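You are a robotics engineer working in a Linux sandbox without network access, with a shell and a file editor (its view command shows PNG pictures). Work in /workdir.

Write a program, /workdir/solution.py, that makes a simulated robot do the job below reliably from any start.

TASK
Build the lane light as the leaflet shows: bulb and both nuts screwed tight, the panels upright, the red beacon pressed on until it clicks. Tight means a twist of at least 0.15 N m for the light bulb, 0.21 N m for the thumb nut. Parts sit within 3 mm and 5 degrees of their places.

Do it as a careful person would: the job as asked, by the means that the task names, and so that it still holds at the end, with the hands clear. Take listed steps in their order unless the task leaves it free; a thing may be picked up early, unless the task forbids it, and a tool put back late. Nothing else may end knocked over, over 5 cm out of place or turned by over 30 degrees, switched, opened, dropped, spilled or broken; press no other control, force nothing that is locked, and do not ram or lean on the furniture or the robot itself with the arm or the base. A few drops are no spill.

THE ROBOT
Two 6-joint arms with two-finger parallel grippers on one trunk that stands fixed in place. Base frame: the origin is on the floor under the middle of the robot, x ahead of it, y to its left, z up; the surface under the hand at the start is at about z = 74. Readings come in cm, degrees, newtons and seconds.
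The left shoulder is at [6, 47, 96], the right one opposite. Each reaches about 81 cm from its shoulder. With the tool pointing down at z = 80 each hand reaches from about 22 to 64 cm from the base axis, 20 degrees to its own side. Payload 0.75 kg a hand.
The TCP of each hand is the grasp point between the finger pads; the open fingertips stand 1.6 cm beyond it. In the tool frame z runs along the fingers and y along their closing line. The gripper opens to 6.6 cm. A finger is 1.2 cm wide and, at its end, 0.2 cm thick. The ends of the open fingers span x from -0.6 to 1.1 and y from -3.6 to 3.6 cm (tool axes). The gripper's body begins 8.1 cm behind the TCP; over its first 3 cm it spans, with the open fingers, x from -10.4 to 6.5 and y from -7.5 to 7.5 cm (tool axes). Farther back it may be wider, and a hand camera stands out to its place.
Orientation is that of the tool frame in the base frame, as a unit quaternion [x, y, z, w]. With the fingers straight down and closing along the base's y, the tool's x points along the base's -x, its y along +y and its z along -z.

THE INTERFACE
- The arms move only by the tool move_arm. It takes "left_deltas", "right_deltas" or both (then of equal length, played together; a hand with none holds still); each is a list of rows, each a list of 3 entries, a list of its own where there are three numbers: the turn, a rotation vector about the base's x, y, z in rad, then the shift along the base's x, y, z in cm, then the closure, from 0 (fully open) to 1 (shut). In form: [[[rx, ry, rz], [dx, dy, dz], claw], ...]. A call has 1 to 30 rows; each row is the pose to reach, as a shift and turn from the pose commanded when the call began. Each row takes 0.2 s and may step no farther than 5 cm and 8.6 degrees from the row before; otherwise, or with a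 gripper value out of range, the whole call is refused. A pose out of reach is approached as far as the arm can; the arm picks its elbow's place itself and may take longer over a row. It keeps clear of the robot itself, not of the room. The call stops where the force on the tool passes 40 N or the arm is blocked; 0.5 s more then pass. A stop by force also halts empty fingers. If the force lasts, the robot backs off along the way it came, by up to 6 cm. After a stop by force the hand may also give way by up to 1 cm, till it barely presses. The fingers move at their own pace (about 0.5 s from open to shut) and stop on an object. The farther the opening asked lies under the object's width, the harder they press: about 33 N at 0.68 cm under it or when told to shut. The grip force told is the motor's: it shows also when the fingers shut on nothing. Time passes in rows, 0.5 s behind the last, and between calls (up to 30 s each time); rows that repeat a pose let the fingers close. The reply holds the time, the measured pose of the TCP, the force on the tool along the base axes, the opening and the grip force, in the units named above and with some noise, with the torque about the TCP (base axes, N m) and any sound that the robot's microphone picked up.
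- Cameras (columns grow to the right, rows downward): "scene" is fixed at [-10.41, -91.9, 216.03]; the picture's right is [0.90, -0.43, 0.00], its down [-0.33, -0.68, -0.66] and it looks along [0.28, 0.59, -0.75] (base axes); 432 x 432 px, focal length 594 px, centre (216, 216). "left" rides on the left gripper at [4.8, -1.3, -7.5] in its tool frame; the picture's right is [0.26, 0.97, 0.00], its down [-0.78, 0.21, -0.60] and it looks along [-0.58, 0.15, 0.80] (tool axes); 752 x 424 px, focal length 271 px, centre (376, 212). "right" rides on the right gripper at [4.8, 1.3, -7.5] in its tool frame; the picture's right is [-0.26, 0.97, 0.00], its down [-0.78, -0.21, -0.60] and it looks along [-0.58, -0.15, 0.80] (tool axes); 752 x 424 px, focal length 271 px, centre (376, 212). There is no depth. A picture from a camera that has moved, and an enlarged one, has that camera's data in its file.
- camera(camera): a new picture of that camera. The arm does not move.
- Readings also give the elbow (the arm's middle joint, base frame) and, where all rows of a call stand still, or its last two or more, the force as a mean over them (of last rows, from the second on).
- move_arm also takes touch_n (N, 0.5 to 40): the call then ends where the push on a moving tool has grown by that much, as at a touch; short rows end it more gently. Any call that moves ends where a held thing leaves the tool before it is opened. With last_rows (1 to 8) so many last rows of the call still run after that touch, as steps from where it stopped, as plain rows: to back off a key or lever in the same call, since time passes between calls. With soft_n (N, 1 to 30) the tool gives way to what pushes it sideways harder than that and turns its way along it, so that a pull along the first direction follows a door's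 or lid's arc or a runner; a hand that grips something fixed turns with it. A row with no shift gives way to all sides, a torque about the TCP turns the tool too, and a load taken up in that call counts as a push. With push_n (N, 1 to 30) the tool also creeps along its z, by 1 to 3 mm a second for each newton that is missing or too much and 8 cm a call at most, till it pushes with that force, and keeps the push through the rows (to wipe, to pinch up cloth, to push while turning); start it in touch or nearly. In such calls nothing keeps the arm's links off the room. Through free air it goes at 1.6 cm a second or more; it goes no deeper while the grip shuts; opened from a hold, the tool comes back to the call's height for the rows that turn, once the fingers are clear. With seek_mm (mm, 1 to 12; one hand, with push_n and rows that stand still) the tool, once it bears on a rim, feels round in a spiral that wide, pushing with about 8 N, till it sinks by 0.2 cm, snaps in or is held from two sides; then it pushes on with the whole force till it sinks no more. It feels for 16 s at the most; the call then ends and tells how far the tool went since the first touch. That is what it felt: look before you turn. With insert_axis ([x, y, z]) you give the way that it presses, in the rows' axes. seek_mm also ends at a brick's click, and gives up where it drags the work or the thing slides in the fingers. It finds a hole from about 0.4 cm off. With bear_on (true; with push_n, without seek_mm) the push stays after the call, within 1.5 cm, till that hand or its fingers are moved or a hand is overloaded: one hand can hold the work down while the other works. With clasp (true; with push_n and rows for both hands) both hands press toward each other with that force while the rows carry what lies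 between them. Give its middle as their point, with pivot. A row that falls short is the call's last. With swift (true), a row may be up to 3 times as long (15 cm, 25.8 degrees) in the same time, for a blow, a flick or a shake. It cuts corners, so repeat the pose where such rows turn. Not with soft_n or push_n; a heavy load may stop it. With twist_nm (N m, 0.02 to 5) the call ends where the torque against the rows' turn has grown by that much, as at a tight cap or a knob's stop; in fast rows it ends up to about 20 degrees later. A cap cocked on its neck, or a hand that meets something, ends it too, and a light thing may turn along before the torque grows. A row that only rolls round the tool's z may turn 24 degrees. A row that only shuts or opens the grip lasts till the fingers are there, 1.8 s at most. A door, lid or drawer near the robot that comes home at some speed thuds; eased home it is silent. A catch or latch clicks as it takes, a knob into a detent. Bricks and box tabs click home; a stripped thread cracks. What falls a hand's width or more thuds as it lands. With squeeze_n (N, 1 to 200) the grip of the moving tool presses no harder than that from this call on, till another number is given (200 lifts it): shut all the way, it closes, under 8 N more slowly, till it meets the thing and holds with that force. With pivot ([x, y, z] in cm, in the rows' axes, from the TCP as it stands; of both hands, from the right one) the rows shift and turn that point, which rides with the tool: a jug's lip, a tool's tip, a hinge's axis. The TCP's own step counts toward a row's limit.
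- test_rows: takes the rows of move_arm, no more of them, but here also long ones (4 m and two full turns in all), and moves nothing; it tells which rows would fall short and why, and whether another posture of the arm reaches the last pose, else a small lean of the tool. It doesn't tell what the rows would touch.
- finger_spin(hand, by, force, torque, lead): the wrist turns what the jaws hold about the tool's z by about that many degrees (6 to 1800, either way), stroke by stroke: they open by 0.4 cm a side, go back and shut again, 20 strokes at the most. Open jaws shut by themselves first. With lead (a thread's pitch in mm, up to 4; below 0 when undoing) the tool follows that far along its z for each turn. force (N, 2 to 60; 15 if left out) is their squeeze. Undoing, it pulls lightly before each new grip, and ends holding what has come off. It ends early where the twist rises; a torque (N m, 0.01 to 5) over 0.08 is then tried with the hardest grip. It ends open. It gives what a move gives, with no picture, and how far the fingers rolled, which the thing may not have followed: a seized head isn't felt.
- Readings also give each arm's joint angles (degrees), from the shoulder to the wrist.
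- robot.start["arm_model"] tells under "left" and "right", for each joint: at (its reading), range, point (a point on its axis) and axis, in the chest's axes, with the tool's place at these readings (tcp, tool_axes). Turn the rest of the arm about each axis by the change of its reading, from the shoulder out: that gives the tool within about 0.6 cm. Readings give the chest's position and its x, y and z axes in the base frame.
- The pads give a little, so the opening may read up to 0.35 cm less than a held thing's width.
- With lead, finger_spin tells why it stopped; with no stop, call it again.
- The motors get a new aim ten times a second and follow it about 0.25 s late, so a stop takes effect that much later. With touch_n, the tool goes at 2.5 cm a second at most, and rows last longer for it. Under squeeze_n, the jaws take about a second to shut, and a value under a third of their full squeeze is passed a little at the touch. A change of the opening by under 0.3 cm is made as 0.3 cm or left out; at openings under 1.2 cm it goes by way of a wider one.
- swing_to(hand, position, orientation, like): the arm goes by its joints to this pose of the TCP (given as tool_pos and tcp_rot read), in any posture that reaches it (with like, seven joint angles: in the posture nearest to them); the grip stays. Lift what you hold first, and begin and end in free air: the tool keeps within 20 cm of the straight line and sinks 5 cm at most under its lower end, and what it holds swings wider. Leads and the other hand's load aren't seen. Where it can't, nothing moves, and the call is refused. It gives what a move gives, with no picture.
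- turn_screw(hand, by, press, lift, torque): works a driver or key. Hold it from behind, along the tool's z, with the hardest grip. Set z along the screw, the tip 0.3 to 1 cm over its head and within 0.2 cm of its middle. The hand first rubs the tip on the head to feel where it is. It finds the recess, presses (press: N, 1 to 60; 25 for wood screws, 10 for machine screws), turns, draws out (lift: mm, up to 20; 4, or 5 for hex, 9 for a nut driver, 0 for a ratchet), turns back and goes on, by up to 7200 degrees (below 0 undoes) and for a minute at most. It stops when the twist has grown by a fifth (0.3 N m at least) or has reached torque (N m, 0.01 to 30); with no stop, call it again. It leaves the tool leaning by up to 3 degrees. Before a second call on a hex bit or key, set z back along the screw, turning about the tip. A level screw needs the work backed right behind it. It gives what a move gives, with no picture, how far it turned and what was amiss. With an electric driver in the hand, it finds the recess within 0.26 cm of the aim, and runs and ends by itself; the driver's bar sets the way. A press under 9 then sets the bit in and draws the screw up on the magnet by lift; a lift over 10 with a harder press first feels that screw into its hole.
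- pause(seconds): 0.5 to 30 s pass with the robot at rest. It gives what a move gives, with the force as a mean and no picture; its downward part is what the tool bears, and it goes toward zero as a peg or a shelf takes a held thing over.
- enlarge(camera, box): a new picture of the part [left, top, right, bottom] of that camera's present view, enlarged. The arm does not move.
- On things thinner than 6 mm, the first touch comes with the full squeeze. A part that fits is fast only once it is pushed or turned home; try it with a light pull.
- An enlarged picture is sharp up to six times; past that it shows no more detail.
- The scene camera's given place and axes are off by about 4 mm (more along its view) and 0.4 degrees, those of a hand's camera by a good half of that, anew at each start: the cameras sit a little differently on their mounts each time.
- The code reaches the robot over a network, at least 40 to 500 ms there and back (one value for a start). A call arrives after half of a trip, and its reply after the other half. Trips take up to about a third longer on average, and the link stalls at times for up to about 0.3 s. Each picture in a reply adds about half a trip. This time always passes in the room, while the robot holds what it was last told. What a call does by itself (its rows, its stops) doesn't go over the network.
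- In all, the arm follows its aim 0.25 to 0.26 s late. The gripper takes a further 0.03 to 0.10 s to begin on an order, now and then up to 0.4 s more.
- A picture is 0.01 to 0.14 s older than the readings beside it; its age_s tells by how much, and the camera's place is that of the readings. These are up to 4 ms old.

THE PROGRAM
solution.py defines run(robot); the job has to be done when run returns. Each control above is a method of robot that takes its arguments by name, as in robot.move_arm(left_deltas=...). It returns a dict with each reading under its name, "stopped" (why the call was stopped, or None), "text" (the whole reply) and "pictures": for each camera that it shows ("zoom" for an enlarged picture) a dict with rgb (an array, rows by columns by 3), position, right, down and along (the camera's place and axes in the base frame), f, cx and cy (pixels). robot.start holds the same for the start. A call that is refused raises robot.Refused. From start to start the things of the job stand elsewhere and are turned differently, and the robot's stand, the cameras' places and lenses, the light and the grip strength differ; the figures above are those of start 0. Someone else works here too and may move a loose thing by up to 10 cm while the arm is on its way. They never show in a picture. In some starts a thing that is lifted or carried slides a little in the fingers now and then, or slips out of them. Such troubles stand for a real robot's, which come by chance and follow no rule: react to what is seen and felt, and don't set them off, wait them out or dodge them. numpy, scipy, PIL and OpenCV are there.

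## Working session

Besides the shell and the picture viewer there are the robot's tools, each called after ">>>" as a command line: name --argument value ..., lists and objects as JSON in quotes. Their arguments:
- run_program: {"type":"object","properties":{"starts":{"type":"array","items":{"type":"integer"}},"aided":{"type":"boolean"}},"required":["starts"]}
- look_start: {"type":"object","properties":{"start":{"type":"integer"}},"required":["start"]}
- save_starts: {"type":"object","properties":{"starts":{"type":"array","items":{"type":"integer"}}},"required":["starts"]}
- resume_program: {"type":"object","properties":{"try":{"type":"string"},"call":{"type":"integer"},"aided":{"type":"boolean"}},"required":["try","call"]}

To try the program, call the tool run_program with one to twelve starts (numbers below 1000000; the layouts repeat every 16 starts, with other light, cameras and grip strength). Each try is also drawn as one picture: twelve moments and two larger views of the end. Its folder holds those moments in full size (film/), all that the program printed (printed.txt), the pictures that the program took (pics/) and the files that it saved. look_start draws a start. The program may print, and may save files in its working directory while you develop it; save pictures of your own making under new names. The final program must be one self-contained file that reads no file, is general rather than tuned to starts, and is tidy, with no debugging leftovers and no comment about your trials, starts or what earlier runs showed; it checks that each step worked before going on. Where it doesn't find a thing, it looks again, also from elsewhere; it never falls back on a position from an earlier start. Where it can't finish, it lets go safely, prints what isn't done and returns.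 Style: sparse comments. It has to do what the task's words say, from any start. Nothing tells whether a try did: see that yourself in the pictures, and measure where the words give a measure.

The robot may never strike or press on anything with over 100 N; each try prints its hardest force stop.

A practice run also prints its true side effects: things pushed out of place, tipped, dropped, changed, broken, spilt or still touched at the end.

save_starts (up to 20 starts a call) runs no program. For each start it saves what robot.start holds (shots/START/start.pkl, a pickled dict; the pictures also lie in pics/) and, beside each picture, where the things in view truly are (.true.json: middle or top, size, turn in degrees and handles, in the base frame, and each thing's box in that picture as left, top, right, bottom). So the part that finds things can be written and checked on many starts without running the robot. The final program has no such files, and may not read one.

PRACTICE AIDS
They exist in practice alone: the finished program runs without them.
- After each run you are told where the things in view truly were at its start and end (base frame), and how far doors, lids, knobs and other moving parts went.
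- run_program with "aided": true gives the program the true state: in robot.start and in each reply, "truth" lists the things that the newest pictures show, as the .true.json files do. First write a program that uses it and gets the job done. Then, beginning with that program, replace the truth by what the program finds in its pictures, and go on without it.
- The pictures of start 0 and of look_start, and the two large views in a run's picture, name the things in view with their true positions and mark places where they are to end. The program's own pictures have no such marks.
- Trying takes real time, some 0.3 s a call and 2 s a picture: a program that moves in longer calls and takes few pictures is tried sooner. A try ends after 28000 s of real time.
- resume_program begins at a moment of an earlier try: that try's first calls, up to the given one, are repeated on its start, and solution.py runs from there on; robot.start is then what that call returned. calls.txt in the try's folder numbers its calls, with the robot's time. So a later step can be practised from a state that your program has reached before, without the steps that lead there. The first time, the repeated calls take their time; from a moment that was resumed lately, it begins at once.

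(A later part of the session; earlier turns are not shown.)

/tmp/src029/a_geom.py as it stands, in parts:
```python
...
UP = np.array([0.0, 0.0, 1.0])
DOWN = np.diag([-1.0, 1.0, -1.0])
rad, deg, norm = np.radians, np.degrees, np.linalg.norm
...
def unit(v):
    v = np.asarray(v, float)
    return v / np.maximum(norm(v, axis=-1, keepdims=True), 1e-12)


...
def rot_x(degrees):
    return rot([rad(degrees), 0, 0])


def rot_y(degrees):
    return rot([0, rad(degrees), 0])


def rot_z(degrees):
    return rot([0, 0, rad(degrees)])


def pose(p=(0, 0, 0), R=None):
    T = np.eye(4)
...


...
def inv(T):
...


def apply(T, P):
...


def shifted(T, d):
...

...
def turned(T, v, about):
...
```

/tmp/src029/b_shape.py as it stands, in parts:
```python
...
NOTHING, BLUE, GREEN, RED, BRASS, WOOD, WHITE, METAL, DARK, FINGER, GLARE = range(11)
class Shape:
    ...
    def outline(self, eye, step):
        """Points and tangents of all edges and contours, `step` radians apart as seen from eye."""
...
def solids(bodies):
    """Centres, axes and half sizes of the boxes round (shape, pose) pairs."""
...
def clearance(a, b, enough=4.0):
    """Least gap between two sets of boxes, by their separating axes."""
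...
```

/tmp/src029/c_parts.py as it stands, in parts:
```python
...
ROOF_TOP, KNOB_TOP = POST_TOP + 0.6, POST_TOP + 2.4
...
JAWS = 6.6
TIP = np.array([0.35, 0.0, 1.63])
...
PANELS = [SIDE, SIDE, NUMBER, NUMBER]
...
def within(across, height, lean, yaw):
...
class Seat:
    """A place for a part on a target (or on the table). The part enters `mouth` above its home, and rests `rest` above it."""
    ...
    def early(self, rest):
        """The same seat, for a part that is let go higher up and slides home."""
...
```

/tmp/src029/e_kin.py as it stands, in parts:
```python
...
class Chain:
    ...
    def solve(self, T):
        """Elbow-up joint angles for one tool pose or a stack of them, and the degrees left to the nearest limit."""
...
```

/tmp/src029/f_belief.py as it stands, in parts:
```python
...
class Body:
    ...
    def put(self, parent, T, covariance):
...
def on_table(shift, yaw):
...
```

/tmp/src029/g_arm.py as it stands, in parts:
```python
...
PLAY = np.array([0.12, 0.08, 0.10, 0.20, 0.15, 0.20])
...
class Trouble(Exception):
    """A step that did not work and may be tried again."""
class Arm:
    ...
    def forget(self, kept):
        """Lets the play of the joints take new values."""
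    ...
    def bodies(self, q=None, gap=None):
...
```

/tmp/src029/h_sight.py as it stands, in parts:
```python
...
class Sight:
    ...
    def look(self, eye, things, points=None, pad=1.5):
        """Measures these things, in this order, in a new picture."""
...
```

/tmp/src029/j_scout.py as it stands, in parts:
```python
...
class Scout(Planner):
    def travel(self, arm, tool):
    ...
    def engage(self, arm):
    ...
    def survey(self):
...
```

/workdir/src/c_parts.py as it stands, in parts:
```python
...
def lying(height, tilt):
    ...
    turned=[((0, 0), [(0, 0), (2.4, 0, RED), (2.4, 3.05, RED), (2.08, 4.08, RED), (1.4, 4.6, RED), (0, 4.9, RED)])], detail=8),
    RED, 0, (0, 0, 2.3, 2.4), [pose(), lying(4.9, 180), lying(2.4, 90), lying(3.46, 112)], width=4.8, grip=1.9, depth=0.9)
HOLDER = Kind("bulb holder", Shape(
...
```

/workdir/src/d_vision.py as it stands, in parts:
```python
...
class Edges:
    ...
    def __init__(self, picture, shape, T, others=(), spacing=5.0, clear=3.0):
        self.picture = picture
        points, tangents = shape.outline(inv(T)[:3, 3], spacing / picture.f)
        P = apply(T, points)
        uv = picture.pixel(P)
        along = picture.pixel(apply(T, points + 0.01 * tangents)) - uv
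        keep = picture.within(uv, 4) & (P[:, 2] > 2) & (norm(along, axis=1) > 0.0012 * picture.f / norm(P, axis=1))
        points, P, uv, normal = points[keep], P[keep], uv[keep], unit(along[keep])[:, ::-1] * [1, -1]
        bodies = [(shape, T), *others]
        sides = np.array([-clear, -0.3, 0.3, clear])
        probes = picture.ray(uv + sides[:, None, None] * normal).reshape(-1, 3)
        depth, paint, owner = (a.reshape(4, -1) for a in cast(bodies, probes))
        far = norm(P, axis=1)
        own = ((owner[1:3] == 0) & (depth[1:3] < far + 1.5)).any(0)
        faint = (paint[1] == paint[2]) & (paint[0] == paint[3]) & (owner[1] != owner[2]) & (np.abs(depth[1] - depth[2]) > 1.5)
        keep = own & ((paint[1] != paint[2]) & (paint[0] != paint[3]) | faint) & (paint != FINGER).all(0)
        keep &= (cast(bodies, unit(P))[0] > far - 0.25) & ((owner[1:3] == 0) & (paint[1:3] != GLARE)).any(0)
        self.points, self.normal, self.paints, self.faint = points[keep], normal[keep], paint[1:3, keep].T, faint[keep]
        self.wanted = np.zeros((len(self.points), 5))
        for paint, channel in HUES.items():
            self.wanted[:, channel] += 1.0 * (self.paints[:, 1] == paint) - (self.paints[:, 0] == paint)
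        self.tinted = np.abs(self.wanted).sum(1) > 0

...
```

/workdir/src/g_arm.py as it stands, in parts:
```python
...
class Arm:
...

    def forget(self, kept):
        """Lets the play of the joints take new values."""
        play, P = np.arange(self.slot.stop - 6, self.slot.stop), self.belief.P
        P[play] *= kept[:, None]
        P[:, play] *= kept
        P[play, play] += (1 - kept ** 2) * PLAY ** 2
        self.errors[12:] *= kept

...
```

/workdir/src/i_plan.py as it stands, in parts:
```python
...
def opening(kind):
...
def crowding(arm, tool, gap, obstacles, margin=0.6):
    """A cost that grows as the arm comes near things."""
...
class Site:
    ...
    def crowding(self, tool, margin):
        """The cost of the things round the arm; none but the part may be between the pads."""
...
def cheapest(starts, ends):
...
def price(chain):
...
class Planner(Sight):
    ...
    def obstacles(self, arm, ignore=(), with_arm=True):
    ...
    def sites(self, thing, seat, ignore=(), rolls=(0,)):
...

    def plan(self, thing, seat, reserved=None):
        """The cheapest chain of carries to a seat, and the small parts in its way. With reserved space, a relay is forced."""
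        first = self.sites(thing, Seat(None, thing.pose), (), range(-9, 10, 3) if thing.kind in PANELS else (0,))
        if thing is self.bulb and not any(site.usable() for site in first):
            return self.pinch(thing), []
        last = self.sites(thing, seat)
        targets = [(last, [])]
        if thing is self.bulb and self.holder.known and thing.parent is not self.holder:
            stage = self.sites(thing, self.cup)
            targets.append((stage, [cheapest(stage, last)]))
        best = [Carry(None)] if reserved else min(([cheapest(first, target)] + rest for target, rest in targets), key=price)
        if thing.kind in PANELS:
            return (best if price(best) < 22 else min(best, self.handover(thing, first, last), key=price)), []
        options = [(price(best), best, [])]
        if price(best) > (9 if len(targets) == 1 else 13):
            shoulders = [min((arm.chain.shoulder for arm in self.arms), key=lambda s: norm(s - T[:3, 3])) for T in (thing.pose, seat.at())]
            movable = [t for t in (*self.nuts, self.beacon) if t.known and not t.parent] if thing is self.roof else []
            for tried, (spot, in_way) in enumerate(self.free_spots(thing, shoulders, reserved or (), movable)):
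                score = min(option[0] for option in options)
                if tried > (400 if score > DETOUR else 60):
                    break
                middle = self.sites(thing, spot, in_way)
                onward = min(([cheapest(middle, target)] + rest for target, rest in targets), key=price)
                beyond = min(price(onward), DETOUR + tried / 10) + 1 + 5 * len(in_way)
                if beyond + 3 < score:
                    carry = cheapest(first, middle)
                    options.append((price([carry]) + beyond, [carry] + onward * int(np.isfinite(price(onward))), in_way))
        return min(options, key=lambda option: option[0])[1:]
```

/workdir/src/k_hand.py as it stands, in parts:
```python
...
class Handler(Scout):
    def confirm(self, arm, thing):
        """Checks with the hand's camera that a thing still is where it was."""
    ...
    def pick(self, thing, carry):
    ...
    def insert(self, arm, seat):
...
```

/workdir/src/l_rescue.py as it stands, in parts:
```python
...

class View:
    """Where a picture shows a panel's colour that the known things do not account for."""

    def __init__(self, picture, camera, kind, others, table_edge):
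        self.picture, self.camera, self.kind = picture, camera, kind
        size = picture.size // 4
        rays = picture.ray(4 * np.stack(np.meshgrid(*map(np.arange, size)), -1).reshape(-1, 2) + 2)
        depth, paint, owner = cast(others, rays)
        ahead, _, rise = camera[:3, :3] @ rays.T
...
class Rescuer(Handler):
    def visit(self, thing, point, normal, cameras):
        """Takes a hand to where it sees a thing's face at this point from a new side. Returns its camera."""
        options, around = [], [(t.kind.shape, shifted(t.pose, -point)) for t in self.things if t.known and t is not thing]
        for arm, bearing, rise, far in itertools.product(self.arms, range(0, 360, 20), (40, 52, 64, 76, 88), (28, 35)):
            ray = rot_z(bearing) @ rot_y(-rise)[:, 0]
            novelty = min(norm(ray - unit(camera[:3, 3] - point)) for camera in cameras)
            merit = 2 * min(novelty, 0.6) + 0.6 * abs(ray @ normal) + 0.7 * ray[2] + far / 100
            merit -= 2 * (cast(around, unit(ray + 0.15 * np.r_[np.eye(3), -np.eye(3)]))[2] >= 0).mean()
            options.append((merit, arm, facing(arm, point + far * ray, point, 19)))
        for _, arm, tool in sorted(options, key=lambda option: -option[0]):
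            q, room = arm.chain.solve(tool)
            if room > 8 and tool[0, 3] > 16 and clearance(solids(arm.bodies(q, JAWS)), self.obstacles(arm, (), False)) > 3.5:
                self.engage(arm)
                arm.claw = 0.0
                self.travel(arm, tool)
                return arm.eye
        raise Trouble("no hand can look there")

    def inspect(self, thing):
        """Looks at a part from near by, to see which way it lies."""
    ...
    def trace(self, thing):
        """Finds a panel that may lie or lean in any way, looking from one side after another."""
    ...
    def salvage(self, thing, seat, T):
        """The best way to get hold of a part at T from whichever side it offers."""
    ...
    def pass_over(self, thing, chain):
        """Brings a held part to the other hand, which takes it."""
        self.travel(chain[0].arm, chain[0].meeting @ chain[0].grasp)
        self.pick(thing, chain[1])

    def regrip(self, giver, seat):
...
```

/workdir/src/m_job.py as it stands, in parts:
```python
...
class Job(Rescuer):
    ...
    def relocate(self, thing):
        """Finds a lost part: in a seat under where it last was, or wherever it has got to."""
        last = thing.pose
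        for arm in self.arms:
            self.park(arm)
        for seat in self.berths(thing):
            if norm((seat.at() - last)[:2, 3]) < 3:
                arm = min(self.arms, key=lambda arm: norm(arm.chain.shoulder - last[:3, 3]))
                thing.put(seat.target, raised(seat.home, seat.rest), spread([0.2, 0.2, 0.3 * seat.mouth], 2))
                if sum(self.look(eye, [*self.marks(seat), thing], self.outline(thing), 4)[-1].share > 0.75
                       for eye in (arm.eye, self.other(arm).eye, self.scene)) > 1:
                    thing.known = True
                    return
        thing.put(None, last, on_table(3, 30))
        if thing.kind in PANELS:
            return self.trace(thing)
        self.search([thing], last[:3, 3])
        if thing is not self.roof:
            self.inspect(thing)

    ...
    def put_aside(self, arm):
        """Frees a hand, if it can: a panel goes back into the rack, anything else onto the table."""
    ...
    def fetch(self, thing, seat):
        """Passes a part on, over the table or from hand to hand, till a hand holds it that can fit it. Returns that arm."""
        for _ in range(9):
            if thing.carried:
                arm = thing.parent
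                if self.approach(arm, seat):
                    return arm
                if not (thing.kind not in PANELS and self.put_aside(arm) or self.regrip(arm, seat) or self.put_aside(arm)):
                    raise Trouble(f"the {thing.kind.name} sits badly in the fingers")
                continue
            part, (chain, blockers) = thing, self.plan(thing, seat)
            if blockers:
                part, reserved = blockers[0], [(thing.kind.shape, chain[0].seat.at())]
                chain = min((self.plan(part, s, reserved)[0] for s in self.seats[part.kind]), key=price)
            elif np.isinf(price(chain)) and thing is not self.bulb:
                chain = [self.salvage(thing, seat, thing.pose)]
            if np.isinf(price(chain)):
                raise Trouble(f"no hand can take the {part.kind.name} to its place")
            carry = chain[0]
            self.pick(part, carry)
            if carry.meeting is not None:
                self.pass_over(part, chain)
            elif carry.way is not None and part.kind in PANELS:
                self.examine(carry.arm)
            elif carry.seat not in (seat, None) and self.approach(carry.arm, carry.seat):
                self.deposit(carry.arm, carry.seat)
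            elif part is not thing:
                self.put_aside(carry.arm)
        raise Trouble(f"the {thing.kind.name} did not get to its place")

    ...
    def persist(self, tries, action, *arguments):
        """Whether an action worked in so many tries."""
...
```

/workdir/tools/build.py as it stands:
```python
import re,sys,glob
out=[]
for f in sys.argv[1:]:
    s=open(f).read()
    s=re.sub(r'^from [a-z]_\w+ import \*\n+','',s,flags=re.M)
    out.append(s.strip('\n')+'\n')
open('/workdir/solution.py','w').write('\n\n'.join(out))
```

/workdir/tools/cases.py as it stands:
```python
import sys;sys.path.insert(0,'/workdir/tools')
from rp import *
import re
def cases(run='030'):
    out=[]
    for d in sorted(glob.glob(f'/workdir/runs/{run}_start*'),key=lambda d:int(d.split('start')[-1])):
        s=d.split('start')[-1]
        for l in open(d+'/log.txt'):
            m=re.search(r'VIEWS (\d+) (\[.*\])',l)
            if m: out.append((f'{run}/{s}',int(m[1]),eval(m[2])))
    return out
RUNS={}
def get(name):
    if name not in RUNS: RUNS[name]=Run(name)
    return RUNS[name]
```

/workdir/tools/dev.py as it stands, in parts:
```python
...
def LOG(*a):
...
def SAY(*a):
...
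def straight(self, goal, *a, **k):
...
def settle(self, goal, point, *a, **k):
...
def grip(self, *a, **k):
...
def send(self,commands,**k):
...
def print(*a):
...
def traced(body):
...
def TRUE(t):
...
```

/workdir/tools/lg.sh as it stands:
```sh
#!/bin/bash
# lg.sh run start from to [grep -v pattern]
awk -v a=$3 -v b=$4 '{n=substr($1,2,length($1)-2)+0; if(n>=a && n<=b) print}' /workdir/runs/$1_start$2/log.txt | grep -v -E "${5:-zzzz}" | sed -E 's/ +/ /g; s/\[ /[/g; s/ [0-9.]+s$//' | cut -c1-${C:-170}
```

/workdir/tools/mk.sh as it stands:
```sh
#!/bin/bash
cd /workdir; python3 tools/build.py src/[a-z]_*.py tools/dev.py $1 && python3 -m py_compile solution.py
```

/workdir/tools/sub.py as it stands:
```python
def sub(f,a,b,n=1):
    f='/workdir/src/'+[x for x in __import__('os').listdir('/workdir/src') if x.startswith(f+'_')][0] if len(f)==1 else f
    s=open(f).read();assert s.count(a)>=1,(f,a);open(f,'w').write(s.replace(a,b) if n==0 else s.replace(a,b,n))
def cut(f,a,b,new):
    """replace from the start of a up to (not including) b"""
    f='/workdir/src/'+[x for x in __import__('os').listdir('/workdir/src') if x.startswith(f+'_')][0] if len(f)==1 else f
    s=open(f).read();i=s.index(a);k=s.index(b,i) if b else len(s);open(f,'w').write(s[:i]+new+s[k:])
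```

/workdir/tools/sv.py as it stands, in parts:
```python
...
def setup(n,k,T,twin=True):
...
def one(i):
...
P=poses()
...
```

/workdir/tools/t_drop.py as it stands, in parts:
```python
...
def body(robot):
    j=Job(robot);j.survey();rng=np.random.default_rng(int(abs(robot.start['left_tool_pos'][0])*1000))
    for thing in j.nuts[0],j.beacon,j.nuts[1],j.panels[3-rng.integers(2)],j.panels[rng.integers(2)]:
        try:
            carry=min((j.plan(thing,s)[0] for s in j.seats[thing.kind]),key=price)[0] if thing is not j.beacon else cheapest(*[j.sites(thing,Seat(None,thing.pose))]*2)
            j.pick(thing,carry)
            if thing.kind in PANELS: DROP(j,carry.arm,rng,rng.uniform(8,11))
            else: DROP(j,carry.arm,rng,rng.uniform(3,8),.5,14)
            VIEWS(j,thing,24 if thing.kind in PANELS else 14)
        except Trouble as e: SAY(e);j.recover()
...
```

```bash
cd /workdir && cat > /tmp/t2.py <<'E'
def body(robot):
    j=Job(robot);j.survey();rng=np.random.default_rng(int(abs(robot.start['left_tool_pos'][0])*1000))
    for thing in j.nuts[0],j.beacon,j.nuts[1]:
        seat=j.seats[thing.kind][0] if thing is not j.beacon else Seat(j.lamp,pose(UP*ROOF_TOP),1.8,.2)
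        def tumble():
            if not thing.known: j.relocate(thing)
            if thing.fallen: return
            if not thing.carried: j.pick(thing,cheapest(*[j.sites(thing,Seat(None,thing.pose))]*2))
            arm=thing.parent;c=apply(thing.pose,thing.kind.shape.middle)
            for a in np.linspace(100,20,300):
                T=turned(arm.pose,rot_z(rng.uniform(0,360))[:,0]*rad(a),c)
                if arm.chain.solve(T)[1]>8 and clearance(solids(arm.bodies(arm.chain.solve(T)[0],6)),j.obstacles(arm,[thing]))>1.2: break
            j.travel(arm,T);LOG('TUMBLE',a)
            arm.held=None;thing.put(None,thing.pose,on_table(3,30));thing.known=False;arm.grip(opening(thing.kind));arm.send([arm.command]*10)
            raise Trouble('dropped')
        def rescue():
            if not thing.known: j.relocate(thing)
            SAY(TRUE(thing))
            arm=j.fetch(thing,seat);j.look(j.scene,[thing],j.outline(thing));SAY('HELD',TRUE(thing));j.put_aside(arm)
        if j.persist(4,tumble): j.persist(4,rescue)
    j.persist(3,j.finish)
run=traced(body)
E
tools/mk.sh /tmp/t2.py;  C=150 tools/lg.sh 031 9 81 100 "edge|base" | head -30; S=0.6 tools/v.py 031/9 84 89 93
```

```text
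[81] see scene side panel ok 122/123 [-0.01 0.04 0.05 -0.41 0.08 -0.2 ]
[81] examine side panel [32.28 13.89 104.03] lean 104 TRUE [32.5, 14.2, 104.1] tilt 104 grip at [5.17 0.01 4.09] z [-0.97 -0. 0.24]
[82] travel left [40.85 5.18 103.68] miss [0.09 0.07 -0.14 0.24 0.43 -0.2 ]
[83] travel right [44.32 -11.44 104.08] miss [0.17 -0.14 0.02 -0.52 0.18 -0.47]
[84] see right side panel NO 3/36 [-0.1 -0.01 0.3 0.1 -0.27 0.08]
[84] PRINT setback: the side panel is not where it was
[85] straight left [0.05 0.02 0. 0.02 -0.25 0.33] F [0.8 0.3 -2.3]
[85] STEP side panel t=154
[86] travel right [23.37 -33.28 108.88] miss [-0.1 0.03 0.03 0.06 0.05 -0.14]
[87] travel left [40.63 5.07 103.57] miss [-0.13 -0.05 -0.25 0.04 0.29 -0.03]
[88] travel right [44.17 -11.5 104.17] miss [0.18 -0.09 0.15 -0.24 -0.26 -0.3 ]
[89] see right side panel NO 7/38 [-0.04 -0.02 0.22 0.07 -0.22 0.06]
[89] PRINT setback: the side panel is not where it was
[90] straight left [0.07 -0. 0.08 0.02 -0.06 0.36] F [0.9 -0.5 -2.6]
[90] STEP side panel t=166
[91] travel right [23.35 -33.24 108.9 ] miss [-0.12 0.08 0.05 0.01 0.36 -0.09]
[92] travel left [40.73 5.03 103.68] miss [-0.03 -0.09 -0.15 -0.19 0.13 0.19]
[93] travel right [44.27 -11.51 104.36] miss [0.12 -0.08 0.16 -0.25 -0.52 -0.21]
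[94] see right side panel ok 26/43 [0.02 -0.06 -0. -0.01 -0.2 -0.13]
[95] straight right [0.03 0.12 0.13 0.04 -0.26 0.13] F [-1.7 -1.2 0.2]
[96] see right side panel ok 35/48 [-0.01 -0.06 -0.01 0.03 -0.09 -0.22]
[97] settle right None 1 [0.14 -0.28 0.14 0.01 -0.17 0.35] -> [0.07 0.01 0.13 0.11 -0.31 0.2 ]
[98] straight right [-0.18 0.03 -0.14 0.01 -0.12 0.26] F [-2.2 -2.1 0.6]
[99] see right side panel ok 55/68 [0.02 -0.13 -0.01 0.02 -0.18 -0.3 ]
[100] straight right [0.09 -0.06 0.01 -0.17 0.62 -0.09] F [1. 0.7 -2.3]
```

View /tmp/m.png

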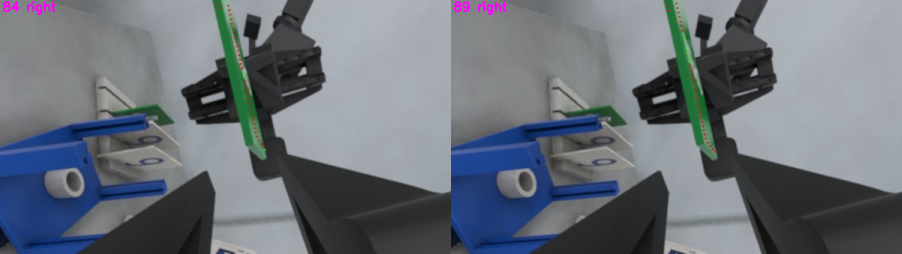

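>>> run_program --starts '[2,8,10,7]' --aided true

```text
start 2: the program ran to its end; ended at 401 s after 161 calls; force stops 0; side effects: none; picture: runs/032_start2/film.png
truly, at the start (base frame, cm): side panel middle [53.4, 29.4, 79.9], turned -55.0 degrees; number panel middle [60.8, 34.6, 79.9], turned -55.0 degrees; side panel middle [57.1, 32.0, 79.9], turned -55.0 degrees; number panel middle [64.5, 37.1, 79.9], turned -55.0 degrees; lamp roof middle [53.9, -19.7, 75.2], turned 178.0 degrees; light bulb middle [30.2, -3.7, 75.9], turned -150.0 degrees; thumb nut middle [38.4, 1.1, 74.7], turned -171.0 degrees; thumb nut middle [32.5, -20.1, 74.7], turned -26.0 degrees; red beacon middle [50.6, -36.3, 76.4], turned -171.0 degrees; bulb holder middle [38.0, -10.0, 75.0], turned -90.0 degrees
truly, at the end (base frame, cm): side panel middle [53.4, 29.4, 79.9], turned -55.0 degrees; number panel middle [60.8, 34.6, 79.9], turned -55.0 degrees; side panel middle [57.1, 32.0, 79.9], turned -55.0 degrees; number panel middle [64.5, 37.1, 79.9], turned -55.0 degrees; lamp roof middle [54.0, -19.7, 75.2], turned 178.0 degrees; light bulb middle [30.2, -3.7, 75.9], turned -150.0 degrees; thumb nut middle [36.9, -6.5, 74.7], turned 124.0 degrees; thumb nut middle [43.4, -20.2, 75.0], turned 18.0 degrees; red beacon middle [44.7, -31.2, 76.4], turned 169.0 degrees; bulb holder middle [37.8, -10.9, 75.0], turned -92.0 degrees; panel rack middle [59.1, 33.4, 75.0], turned -55.0 degrees
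[47] setback: dropped
[55] thumb nut [ 29.74 -11.9   75.38] lean 90 TRUE [29.9, -11.9, 75.3] tilt 90
[67] HELD thumb nut [ 29.65 -11.45  78.93] lean 90 TRUE [29.8, -11.6, 78.9] tilt 90
[83] setback: dropped
[91] beacon [ 36.12 -34.56  76.4 ] lean 90 TRUE [36.2, -34.6, 76.4] tilt 90
[103] HELD beacon [ 36.03 -34.48  79.91] lean 91 TRUE [36.1, -34.6, 80.0] tilt 90
[119] setback: dropped
[131] setback: the thumb nut is not where it was
[145] setback: the thumb nut is not where it was
[159] setback: the thumb nut is not where it was

start 8: the program ran to its end; ended at 513 s after 279 calls; force stops 0; side effects: none; picture: runs/032_start8/film.png
truly, at the start (base frame, cm): side panel middle [35.8, 38.6, 79.9], turned -105.0 degrees; number panel middle [44.5, 36.2, 79.9], turned -105.0 degrees; side panel middle [40.1, 37.4, 79.9], turned -105.0 degrees; number panel middle [48.8, 35.0, 79.9], turned -105.0 degrees; lamp roof middle [51.5, -14.2, 75.2], turned 88.0 degrees; light bulb middle [38.8, -14.9, 75.9], turned -104.0 degrees; thumb nut middle [35.8, -24.3, 74.7], turned -47.0 degrees; thumb nut middle [32.3, 0.6, 74.7], turned -73.0 degrees; red beacon middle [34.0, -38.6, 76.4], turned -52.0 degrees; bulb holder middle [28.0, -10.0, 75.0], turned -90.0 degrees; panel rack middle [42.5, 36.7, 75.0], turned -105.0 degrees
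truly, at the end (base frame, cm): side panel middle [35.8, 38.6, 79.9], turned -105.0 degrees; number panel middle [44.5, 36.2, 79.9], turned -105.0 degrees; side panel middle [40.1, 37.4, 79.9], turned -105.0 degrees; number panel middle [48.8, 35.0, 79.9], turned -105.0 degrees; lamp roof middle [51.5, -14.2, 75.2], turned 88.0 degrees; light bulb middle [38.8, -14.9, 75.9], turned -104.0 degrees; thumb nut middle [22.8, 11.8, 74.7], turned -130.0 degrees; thumb nut middle [23.0, 6.0, 74.7], turned 41.0 degrees; red beacon middle [25.1, -31.9, 76.4], turned -113.0 degrees; panel rack middle [42.5, 36.7, 75.0], turned -105.0 degrees; bulb holder middle [28.0, -10.0, 75.0], turned -90.0 degrees
[54] setback: dropped
[64] thumb nut [32.75 -5.44 74.75] lean 180 TRUE [32.5, -5.5, 74.7] tilt 180
[96] HELD thumb nut [ 29.97   5.98 104.05] lean 100 TRUE [29.7, 6.0, 104.0] tilt 100
[121] setback: the beacon slipped out of the fingers
[157] beacon [ 20.8  -43.57  76.4 ] lean 90 TRUE [20.4, -43.6, 76.4] tilt 90
[171] HELD beacon [ 20.81 -43.59  79.81] lean 90 TRUE [20.4, -43.5, 79.8] tilt 90
[197] setback: dropped
[221] setback: dropped
[232] thumb nut [ 41.91 -21.49  74.75] lean 180
[266] HELD thumb nut [ 42.2   -0.17 103.86] lean 98 TRUE [41.9, -0.2, 103.8] tilt 98

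start 10: the program ran to its end; ended at 427 s after 238 calls; force stops 0; side effects: light nut0 is still touched; light nut1 is still touched; picture: runs/032_start10/film.png
truly, at the start (base frame, cm): side panel middle [48.8, 34.4, 79.9], turned -97.0 degrees; number panel middle [57.7, 33.4, 79.9], turned -97.0 degrees; side panel middle [53.2, 33.9, 79.9], turned -97.0 degrees; number panel middle [62.2, 32.8, 79.9], turned -97.0 degrees; lamp roof middle [52.7, -10.3, 75.2], turned -80.0 degrees; light bulb middle [37.8, -19.7, 75.9], turned -178.0 degrees; thumb nut middle [37.4, 7.2, 74.7], turned 4.0 degrees; thumb nut middle [24.9, -8.6, 74.7], turned -74.0 degrees; red beacon middle [56.7, -29.4, 76.4], turned -31.0 degrees; bulb holder middle [33.0, -5.0, 75.0], turned -90.0 degrees
truly, at the end (base frame, cm): side panel middle [48.8, 34.4, 79.9], turned -97.0 degrees; number panel middle [57.7, 33.4, 79.9], turned -97.0 degrees; side panel middle [53.2, 33.9, 79.9], turned -97.0 degrees; number panel middle [62.2, 32.8, 79.9], turned -97.0 degrees; lamp roof middle [52.7, -10.3, 75.2], turned -80.0 degrees; light bulb middle [37.8, -19.7, 75.9], turned -178.0 degrees; thumb nut middle [44.0, 43.9, 106.1], turned 4.0 degrees; red beacon middle [52.9, -33.7, 76.5], turned 173.0 degrees; panel rack middle [55.7, 33.6, 75.0], turned -97.0 degrees
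[43] setback: dropped
[72] setback: did not find the thumb nut
[101] setback: did not find the thumb nut
[130] setback: did not find the thumb nut
[147] setback: dropped
[155] beacon [ 53.46 -33.41  76.54] lean 112 TRUE [52.9, -33.7, 76.5] tilt 167
[160] setback: the beacon is not where it was
[169] beacon [ 53.49 -33.37  76.54] lean 112 TRUE [52.9, -33.7, 76.5] tilt 167
[172] setback: the beacon is not where it was
[180] beacon [ 53.3  -33.28  76.54] lean 112 TRUE [52.9, -33.7, 76.5] tilt 167
[185] setback: the beacon is not where it was
[194] beacon [ 53.59 -33.33  76.54] lean 112 TRUE [52.9, -33.7, 76.5] tilt 167
[196] setback: the beacon is not where it was
[213] setback: dropped
[222] thumb nut [38.03  0.47 75.38] lean 90 TRUE [37.7, 0.2, 75.3] tilt 90
[235] HELD thumb nut [38.11  0.14 78.91] lean 90 TRUE [37.9, -0.1, 78.8] tilt 90

start 7: the program ran to its end; ended at 434 s after 207 calls; force stops 0; side effects: none; picture: runs/032_start7/film.png
truly, at the start (base frame, cm): side panel middle [36.1, 50.4, 79.9], turned -113.0 degrees; number panel middle [44.4, 46.9, 79.9], turned -113.0 degrees; side panel middle [40.3, 48.7, 79.9], turned -113.0 degrees; number panel middle [48.6, 45.2, 79.9], turned -113.0 degrees; lamp roof middle [51.2, -0.7, 75.2], turned 16.0 degrees; light bulb middle [52.3, 24.3, 75.9], turned -123.0 degrees; thumb nut middle [29.7, 28.8, 74.7], turned 26.0 degrees; thumb nut middle [38.9, -25.5, 74.7], turned 83.0 degrees; red beacon middle [50.0, -14.6, 76.4], turned -86.0 degrees; panel rack middle [42.6, 47.7, 75.0], turned -113.0 degrees; five dollar bundle middle [42.5, -71.1, 77.8], turned 0.0 degrees; twenty dollar bundle middle [42.5, -74.9, 77.8], turned 0.0 degrees; one dollar bundle middle [42.5, -78.7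, 77.8], turned 0.0 degrees; ten dollar bundle middle [42.5, -82.5, 77.8], turned 0.0 degrees
truly, at the end (base frame, cm): 
[44] setback: dropped
[67] setback: dropped
[75] thumb nut [ 36.33 -24.96  74.75] lean 180
[89] setback: the thumb nut is not where it was
[90] thumb nut [ 41.76  -6.13 107.51] lean 91 TRUE [41.3, -5.3, 107.4] tilt 91
[94] setback: the thumb nut is not where it was
[94] thumb nut [ 41.92  -6.01 104.37] lean 91 TRUE [41.5, -5.2, 104.2] tilt 91
[98] setback: the thumb nut is not where it was
[100] thumb nut [ 42.11  -6.22 107.61] lean 91 TRUE [41.7, -5.4, 107.5] tilt 91
[104] setback: the thumb nut is not where it was
[108] setback: the beacon is not where it was
[132] setback: dropped
[158] setback: dropped
[183] setback: dropped
[197] setback: dropped
[204] thumb nut [34.45 31.79 74.75] lean 180
[204] setback: no hand can take the thumb nut to its place
[205] thumb nut [34.45 31.79 74.75] lean 180
[205] setback: no hand can take the thumb nut to its place
[206] thumb nut [34.45 31.79 74.75] lean 180
[206] setback: no hand can take the thumb nut to its place
[206] thumb nut [34.45 31.79 74.75] lean 180
[206] setback: no hand can take the thumb nut to its place
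```

```bash
cd /workdir && C=150 tools/lg.sh 032 2 119 132 "edge|base" | head -30;  C=150 tools/lg.sh 032 7 84 90 "edge|base" | head -30; C=150 tools/lg.sh 032 8 112 158 "edge|base|travel" | head -40; ls runs/032_start2/v01[23]*; S=0.6 tools/v.py 032/2 127r 129 131; cp /tmp/m.png /tmp/m1.png; S=0.6 tools/v.py 032/7 87 89 94;cp /tmp/m.png /tmp/m2.png; S=0.6 tools/v.py 032/10 46-52r 155r 160; python3 -c "
import cv2,numpy as np
a=[cv2.imread(f) for f in ('/tmp/m1.png','/tmp/m2.png','/tmp/m.png')];w=max(x.shape[1] for x in a)
cv2.imwrite('/tmp/m.png',np.vstack([np.pad(x,((0,0),(0,w-x.shape[1]),(0,0))) for x in a]))"
```

```text
[119] PRINT setback: dropped
[120] straight left [0.06 -0.19 -0.2 -0.2 -0.43 0.08] F [1.6 -1.2 -3.7]
[121] travel left [31.6 45.2 101.98] miss [0.12 0.16 -0.12 -0.38 -0.09 0.27]
[123] find scene thumb nut True 1 pics 2.3s [36.73 -6.28 74. ] -0.00
[125] travel left [17.67 -5.13 93.66] miss [-0.3 -0.1 0.12 0.07 0.35 -0.08]
[127] find left thumb nut True 1 pics 2.8s [36.62 -6.35 74. ] 0.00
[127] relocate FOUND thumb nut [36.62 -6.35 74.75] lean 0 TRUE [36.9, -6.5, 74.7] tilt 0
[129] travel left [31.64 44.91 102.32] miss [0.17 -0.13 0.21 -0.04 0.12 0.38]
[130] !! ['heard: thud']
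[130] travel right [36.49 -7.44 79.9 ] miss [-0.45 0.11 -0.29 0.18 0.31 -0.16]
[131] see right thumb nut NO 0/0 [0. 0. 0. 0. 0. 0.]
[131] PRINT setback: the thumb nut is not where it was
[132] straight right [-0.05 -0.12 -0.35 -0.39 0.37 0.14] F [0.8 0.2 -3.1]
[84] straight right [0.04 -0.04 -0.02 0. -0.14 0.04] F [-1.4 -0.1 -3.2]
[85] see right thumb nut ok 48/48 [0.06 0.02 0.02 0.07 -0.02 0.02]
[85] pick thumb nut in hand [-0.04 -0.02 0.12 -0.13 0.04 -0.04]
[85] put_aside False
[87] travel right [41.4 -7.25 103.87] miss [-0.03 -0.05 -0.02 -0. -0.02 -0.21]
[88] travel left [43.99 -0.63 104.06] miss [0.17 0.17 -0.1 0.49 0.14 -0.03]
[89] see left thumb nut NO 11/12 [-1.11 -0.31 0.39 0.3 0.38 -0.67]
[89] PRINT setback: the thumb nut is not where it was
[90] straight right [-0.13 -0.03 -0.15 -0.1 0.28 0. ] F [0.2 -0.4 -4.9]
[90] thumb nut [41.76 -6.13 107.51] lean 91 TRUE [41.3, -5.3, 107.4] tilt 91
[90] put_aside False
[112] see right beacon ok 36/36 [-0.02 -0.02 0.02 0. -0.02 -1.74]
[113] settle right None 1 [0.09 -0. 0.55 -0.01 -0.07 -0.17] -> [-0.01 -0.04 0. -0.09 0.29 0.13]
[114] straight right [0.04 0.02 0.02 -0.13 -0.14 0.18] F [-0.4 0.1 0.9]
[115] see right beacon ok 36/36 [-0.05 -0.01 -0.02 -0.01 0.02 3.17]
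[116] straight right [0. 0.04 -0.04 0.11 -0.09 -0.07] F [1.3 -0.6 1.4]
[117] settle right None 1 [0.03 0.05 0.21 0.11 -0.09 -0.07] -> [0.01 -0.08 -0.03 -0.08 -0.07 -0.12]
[118] send right 3 F [0.7 0.7 5.2] T [0.11 0.09 -0.08] gap 4.62 [34.54 -38.62 76.57] [-5.7 -1.62]
[118] grip right (0,) gap 4.62 32.50
[119] straight right [0.05 0.02 -0.06 0.05 -0.14 0.01] F [-0.2 -0.8 -3.1]
[120] see right beacon ok 25/25 [0.04 0.02 -0.08 -0.02 -0.36 0.03]
[120] pick beacon in hand [-0.06 0.01 0.04 0.02 -0.3 -0.11]
[121] !! row 22 (right hand): the held thing left the tool []
[121] PRINT setback: the beacon slipped out of the fingers
[122] grip right (2.0,) gap 2.01 0.20
[123] straight right [0.23 0.01 0.25 -0.31 -0.58 -0.19] F [-0.6 0.9 -1.6]
[126] find scene beacon False 1 pics 3.1s 
[128] find right beacon False 0 pics 0.1s 
[130] find scene beacon False 1 pics 3.1s 
[132] find right beacon False 0 pics 0.1s 
[134] find scene beacon False 1 pics 2.3s 
[136] find right beacon False 0 pics 0.1s 
[138] find scene beacon False 1 pics 3.3s 
[142] find left beacon False 1 pics 0.9s 
[144] find scene beacon False 1 pics 2.8s 
[146] find left beacon False 0 pics 0.0s 
[148] find scene beacon False 1 pics 3.4s 
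[153] find left beacon True 3 pics 11.6s [20.09 -41.43 77.46] -76.12
[157] find right beacon True 1 pics 2.9s [18.36 -43.8 76.4 ] 5.19
[157] relocate FOUND beacon [20.8 -43.57 76.4 ] lean 90 TRUE [20.4, -43.6, 76.4] tilt 90
[157] beacon [20.8 -43.57 76.4 ] lean 90 TRUE [20.4, -43.6, 76.4] tilt 90
[157] salvage right 3.3 at [-0.33 0. 2.64] z [0.77 0. -0.64] way [-0. 0. 1.]
runs/032_start2/v0126_left.jpg
runs/032_start2/v0131_right.jpg
runs/032_start2/v0139_left.jpgTraceback (most recent call last):
  File "/workdir/tools/v.py", line 7, in <module>
    if '-' in a: x,y=map(int,a.split('-'));ns+=[str(i) for i in range(x,y+1)]
                 ^^^
ValueError: invalid literal for int() with base 10: '52r'
```

View /tmp/m.png

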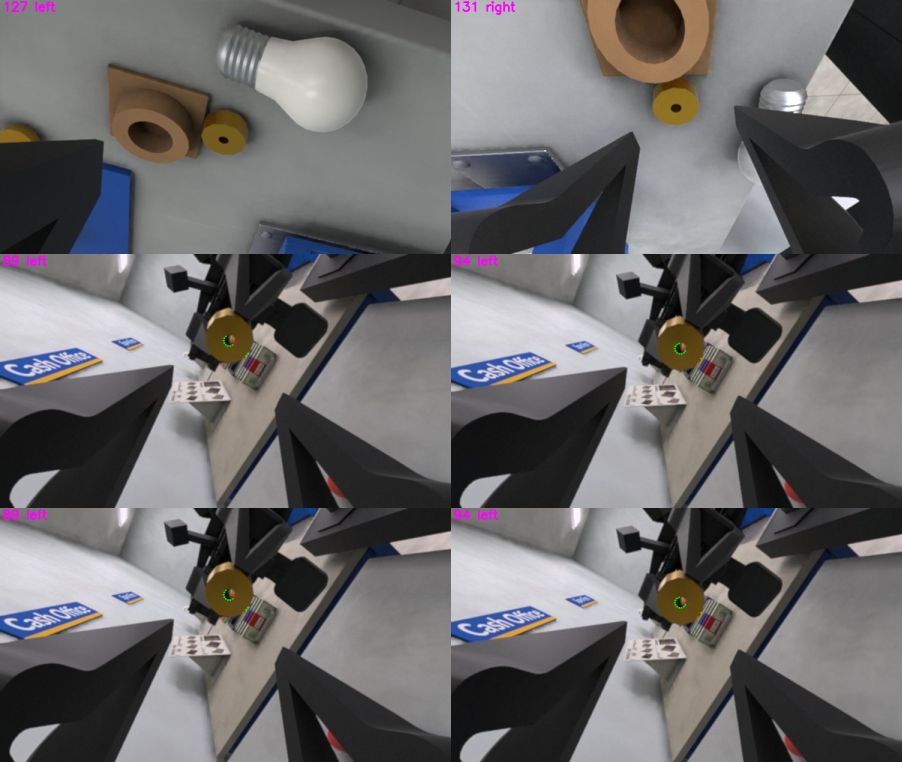

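```bash
cd /workdir && cat > /tmp/e.py <<'E'
import sys;sys.path.insert(0,'/workdir/tools')
from sub import *
sub('d','''        keep = own & ((paint[1] != paint[2]) & (paint[0] != paint[3]) | faint) & (paint != FINGER).all(0)
''','''        in_front = np.isin(paint[1:3], (BRASS, RED)).any(0) & (depth > far + 2)
        keep = own & ((paint[1] != paint[2]) & (paint[0] != paint[3]) | faint) & ((paint != FINGER) | in_front).all(0)
''')
sub('g','''    def forget(self, kept):
        """Lets the play of the joints take new values."""''','''    def forget(self, kept, size=PLAY):
        """Lets the play of the joints take new values."""''')
sub('g','(1 - kept ** 2) * PLAY ** 2','(1 - kept ** 2) * size ** 2')
sub('l','''        self.pick(thing, chain[1])
''','''        for arm in self.arms:
            arm.forget(np.zeros(6), 4 * PLAY)
        self.pick(thing, chain[1])
''')
sub('c','[pose(), lying(4.9, 180), lying(2.4, 90), lying(3.46, 112)], width','[pose(), lying(2.4, 90), lying(3.46, 112), lying(4.8, 167), lying(4.9, 180)],\n    width')
sub('l','''    def plan(self, thing, seat, reserved=None):''','''    def shove(self, thing, seat):
        """Pushes a panel that offers no grip by an edge, with shut fingers, to where it may offer one."""
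        shape, T, best = thing.kind.shape, thing.pose, (np.inf,)
        half = shape.halves[0, [0, 2]]
        for arm, edge in itertools.product(self.arms, range(4)):
            obstacles, rim = self.obstacles(arm, [thing], False), T @ pose(shape.middle, rot_y(90 * edge)) @ pose(UP * half[1 - edge % 2])
            ends = [shifted(T, -way * rim[:3, 2]) for way in np.linspace(0, SHOVE, 7)]
            gaps, middle = [clearance(solids([(shape, end)]), obstacles, 0) for end in ends], apply(ends[-1], shape.middle)
            if abs(rim[2, 2]) > 0.5 or min(gaps) < gaps[0] - 0.3 or middle[0] < self.bench[0][0] + 2:
                continue
            promise, out = None, unit(rim[:3, 2] * [1, 1, 0])
            for offset, roll, tilt, turn, past in itertools.product((0, -0.4, 0.4), (-90, 90, -70, 70, -50, 50), (0, -30, 30), range(0, 360, 90), (0.7, 0.15)):
                tool = rim @ pose((offset * half[edge % 2], 0, 0), rot_x(roll) @ rot_y(tilt) @ DOWN @ rot_z(turn)) @ pose(UP * past - TIP)
                tools = [shifted(tool, way * out) for way in (2, 0, 0.3 - SHOVE)]
                if min(arm.chain.solve(np.array([*tools, tools[0] @ pose(-4 * UP)]))[1]) > 4:
                    promise = promise or min(self.salvage(thing, seat, ends[-1]).cost, 20) + norm(middle - self.rack.pose[:3, 3]) / 2
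                    cost = promise + 2 * abs(offset) + abs(tilt) / 60 - past - abs(roll) / 90 + 3 * sum(norm(tool - t) < 2 for t in arm.failures)
                    for step in tools:
                        cost += crowding(arm, step, 0, obstacles, 0.35) / 3 if cost < best[0] else 0
                    best = min(best, (cost, arm, tools), key=lambda option: option[0])
        if np.isinf(best[0]):
            raise Trouble(f"no hand can get at the {thing.kind.name}")
        _, arm, (start, touch, end) = best
        self.engage(arm)
        arm.claw = 1.0
        arm.failures.append(touch)
        self.travel(arm, start @ pose(-4 * UP))
        self.confirm(arm, thing)
        start, end = (thing.pose @ inv(T) @ tool for tool in (start, end))
        arm.straight(start, touching=True)
        arm.settle(start, TIP, within(0.3, 0.12, 3, 3), 4)
        thing.known = False
        for tool in end, start, start @ pose(-4 * UP):
            arm.straight(tool, step=0.6, touching=True)
        self.trace(thing)

    def plan(self, thing, seat, reserved=None):''')
sub('l','''class View:''','''SHOVE = 3.3


class View:''')
sub('m','''            if np.isinf(price(chain)):
                raise''','''            if np.isinf(price(chain)) and part.kind in PANELS:
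                self.shove(part, seat)
                continue
            if np.isinf(price(chain)):
                raise''')
E
python3 /tmp/e.py; cat > /tmp/b.py <<'E'
import sys;sys.path.insert(0,'/workdir/tools')
from sv import *
class Stop(Exception): pass
for i,n in (1,0),(3,0),(3,7),(4,7),(6,1),(6,7),(8,0),(10,0),(13,7),(14,0),(14,3),(14,7):
    name,k,T=P[i];j,th=setup(n,k,T);t=time.time()
    def eng(arm):
        import inspect
        b=inspect.stack()[1].frame.f_locals['best'];R=inv(j.rack.pose)
        print(i,n,'%.1f'%b[0],(R@b[2][1])[:3,3],'dir',R[:3,:3]@(b[2][2]-b[2][1])[:3,3],'z',(R@b[2][1])[:3,2],'%.0fs'%(time.time()-t));raise Stop
    j.engage=eng
    try: j.shove(th,j.seats[th.kind][0].early(2.5))
    except Stop: pass
    except Trouble as e: print(i,n,e)
E
python3 /tmp/b.py; grep -l "panel slipped" runs/02[5-9]*/log.txt
```

```text
1 0 26.3 [  1.8  -17.48   1.65] dir [-0.45  2.97  0.  ] z [-0.49  0.12 -0.87] 1s
3 0 18.9 [  5.34 -10.91   2.79] dir [-2.99 -0.2   0.  ] z [-0.05  0.67 -0.74] 1s
3 7 27.3 [ -3.82 -13.35   2.51] dir [2.99 0.2  0.  ] z [ 0.01 -0.31 -0.95] 3s
4 7 9.6 [8.8  4.53 8.74] dir [-3.  0.  0.] z [-0.    0.26 -0.97] 2s
6 1 no hand can get at the side panel
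6 7 no hand can get at the side panel
8 0 19.4 [  4.6  -12.02   2.37] dir [-3.   -0.01  0.  ] z [-0.01  0.24 -0.97] 1s
10 0 10.5 [-3.76 -5.11  8.46] dir [ 3.   -0.03  0.  ] z [ 0.12 -0.54 -0.83] 0s
13 7 8.1 [-4.16 -5.02  8.88] dir [ 3.   -0.01  0.  ] z [-0.   -0.53 -0.85] 1s
14 0 6.0 [8.11 4.23 7.56] dir [-3.   -0.04  0.  ] z [-0.01 -0.61 -0.79] 1s
14 3 no hand can get at the number panel
14 7 6.1 [-7.52  3.76  8.15] dir [3.   0.04 0.  ] z [-0.01 -0.61 -0.79] 1s
runs/026_start11/log.txt
runs/026_start13/log.txt
runs/026_start2/log.txt
runs/028_start17/log.txt
runs/028_start21/log.txt
runs/029_start36/log.txt
```

```bash
cd /workdir && cat > /tmp/e.py <<'E'
import sys;sys.path.insert(0,'/workdir/tools')
from sub import *
sub('l','(0, -30, 30), range(0, 360, 90)','(0, -25, 25, -50, 50), range(0, 360, 90)')
sub('l','''                arm.claw = 0.0
                self.travel(arm, tool)
                return''','''                self.travel(arm, tool)
                arm.grip(JAWS)
                return''')
E
python3 /tmp/e.py; python3 /tmp/b.py | grep -c "no hand"; echo "WRAP(Rescuer,'shove',lambda s,a,r:TRUE(a[0]))" >> tools/dev.py; tools/mk.sh /tmp/t1.py
```

```text
3
```

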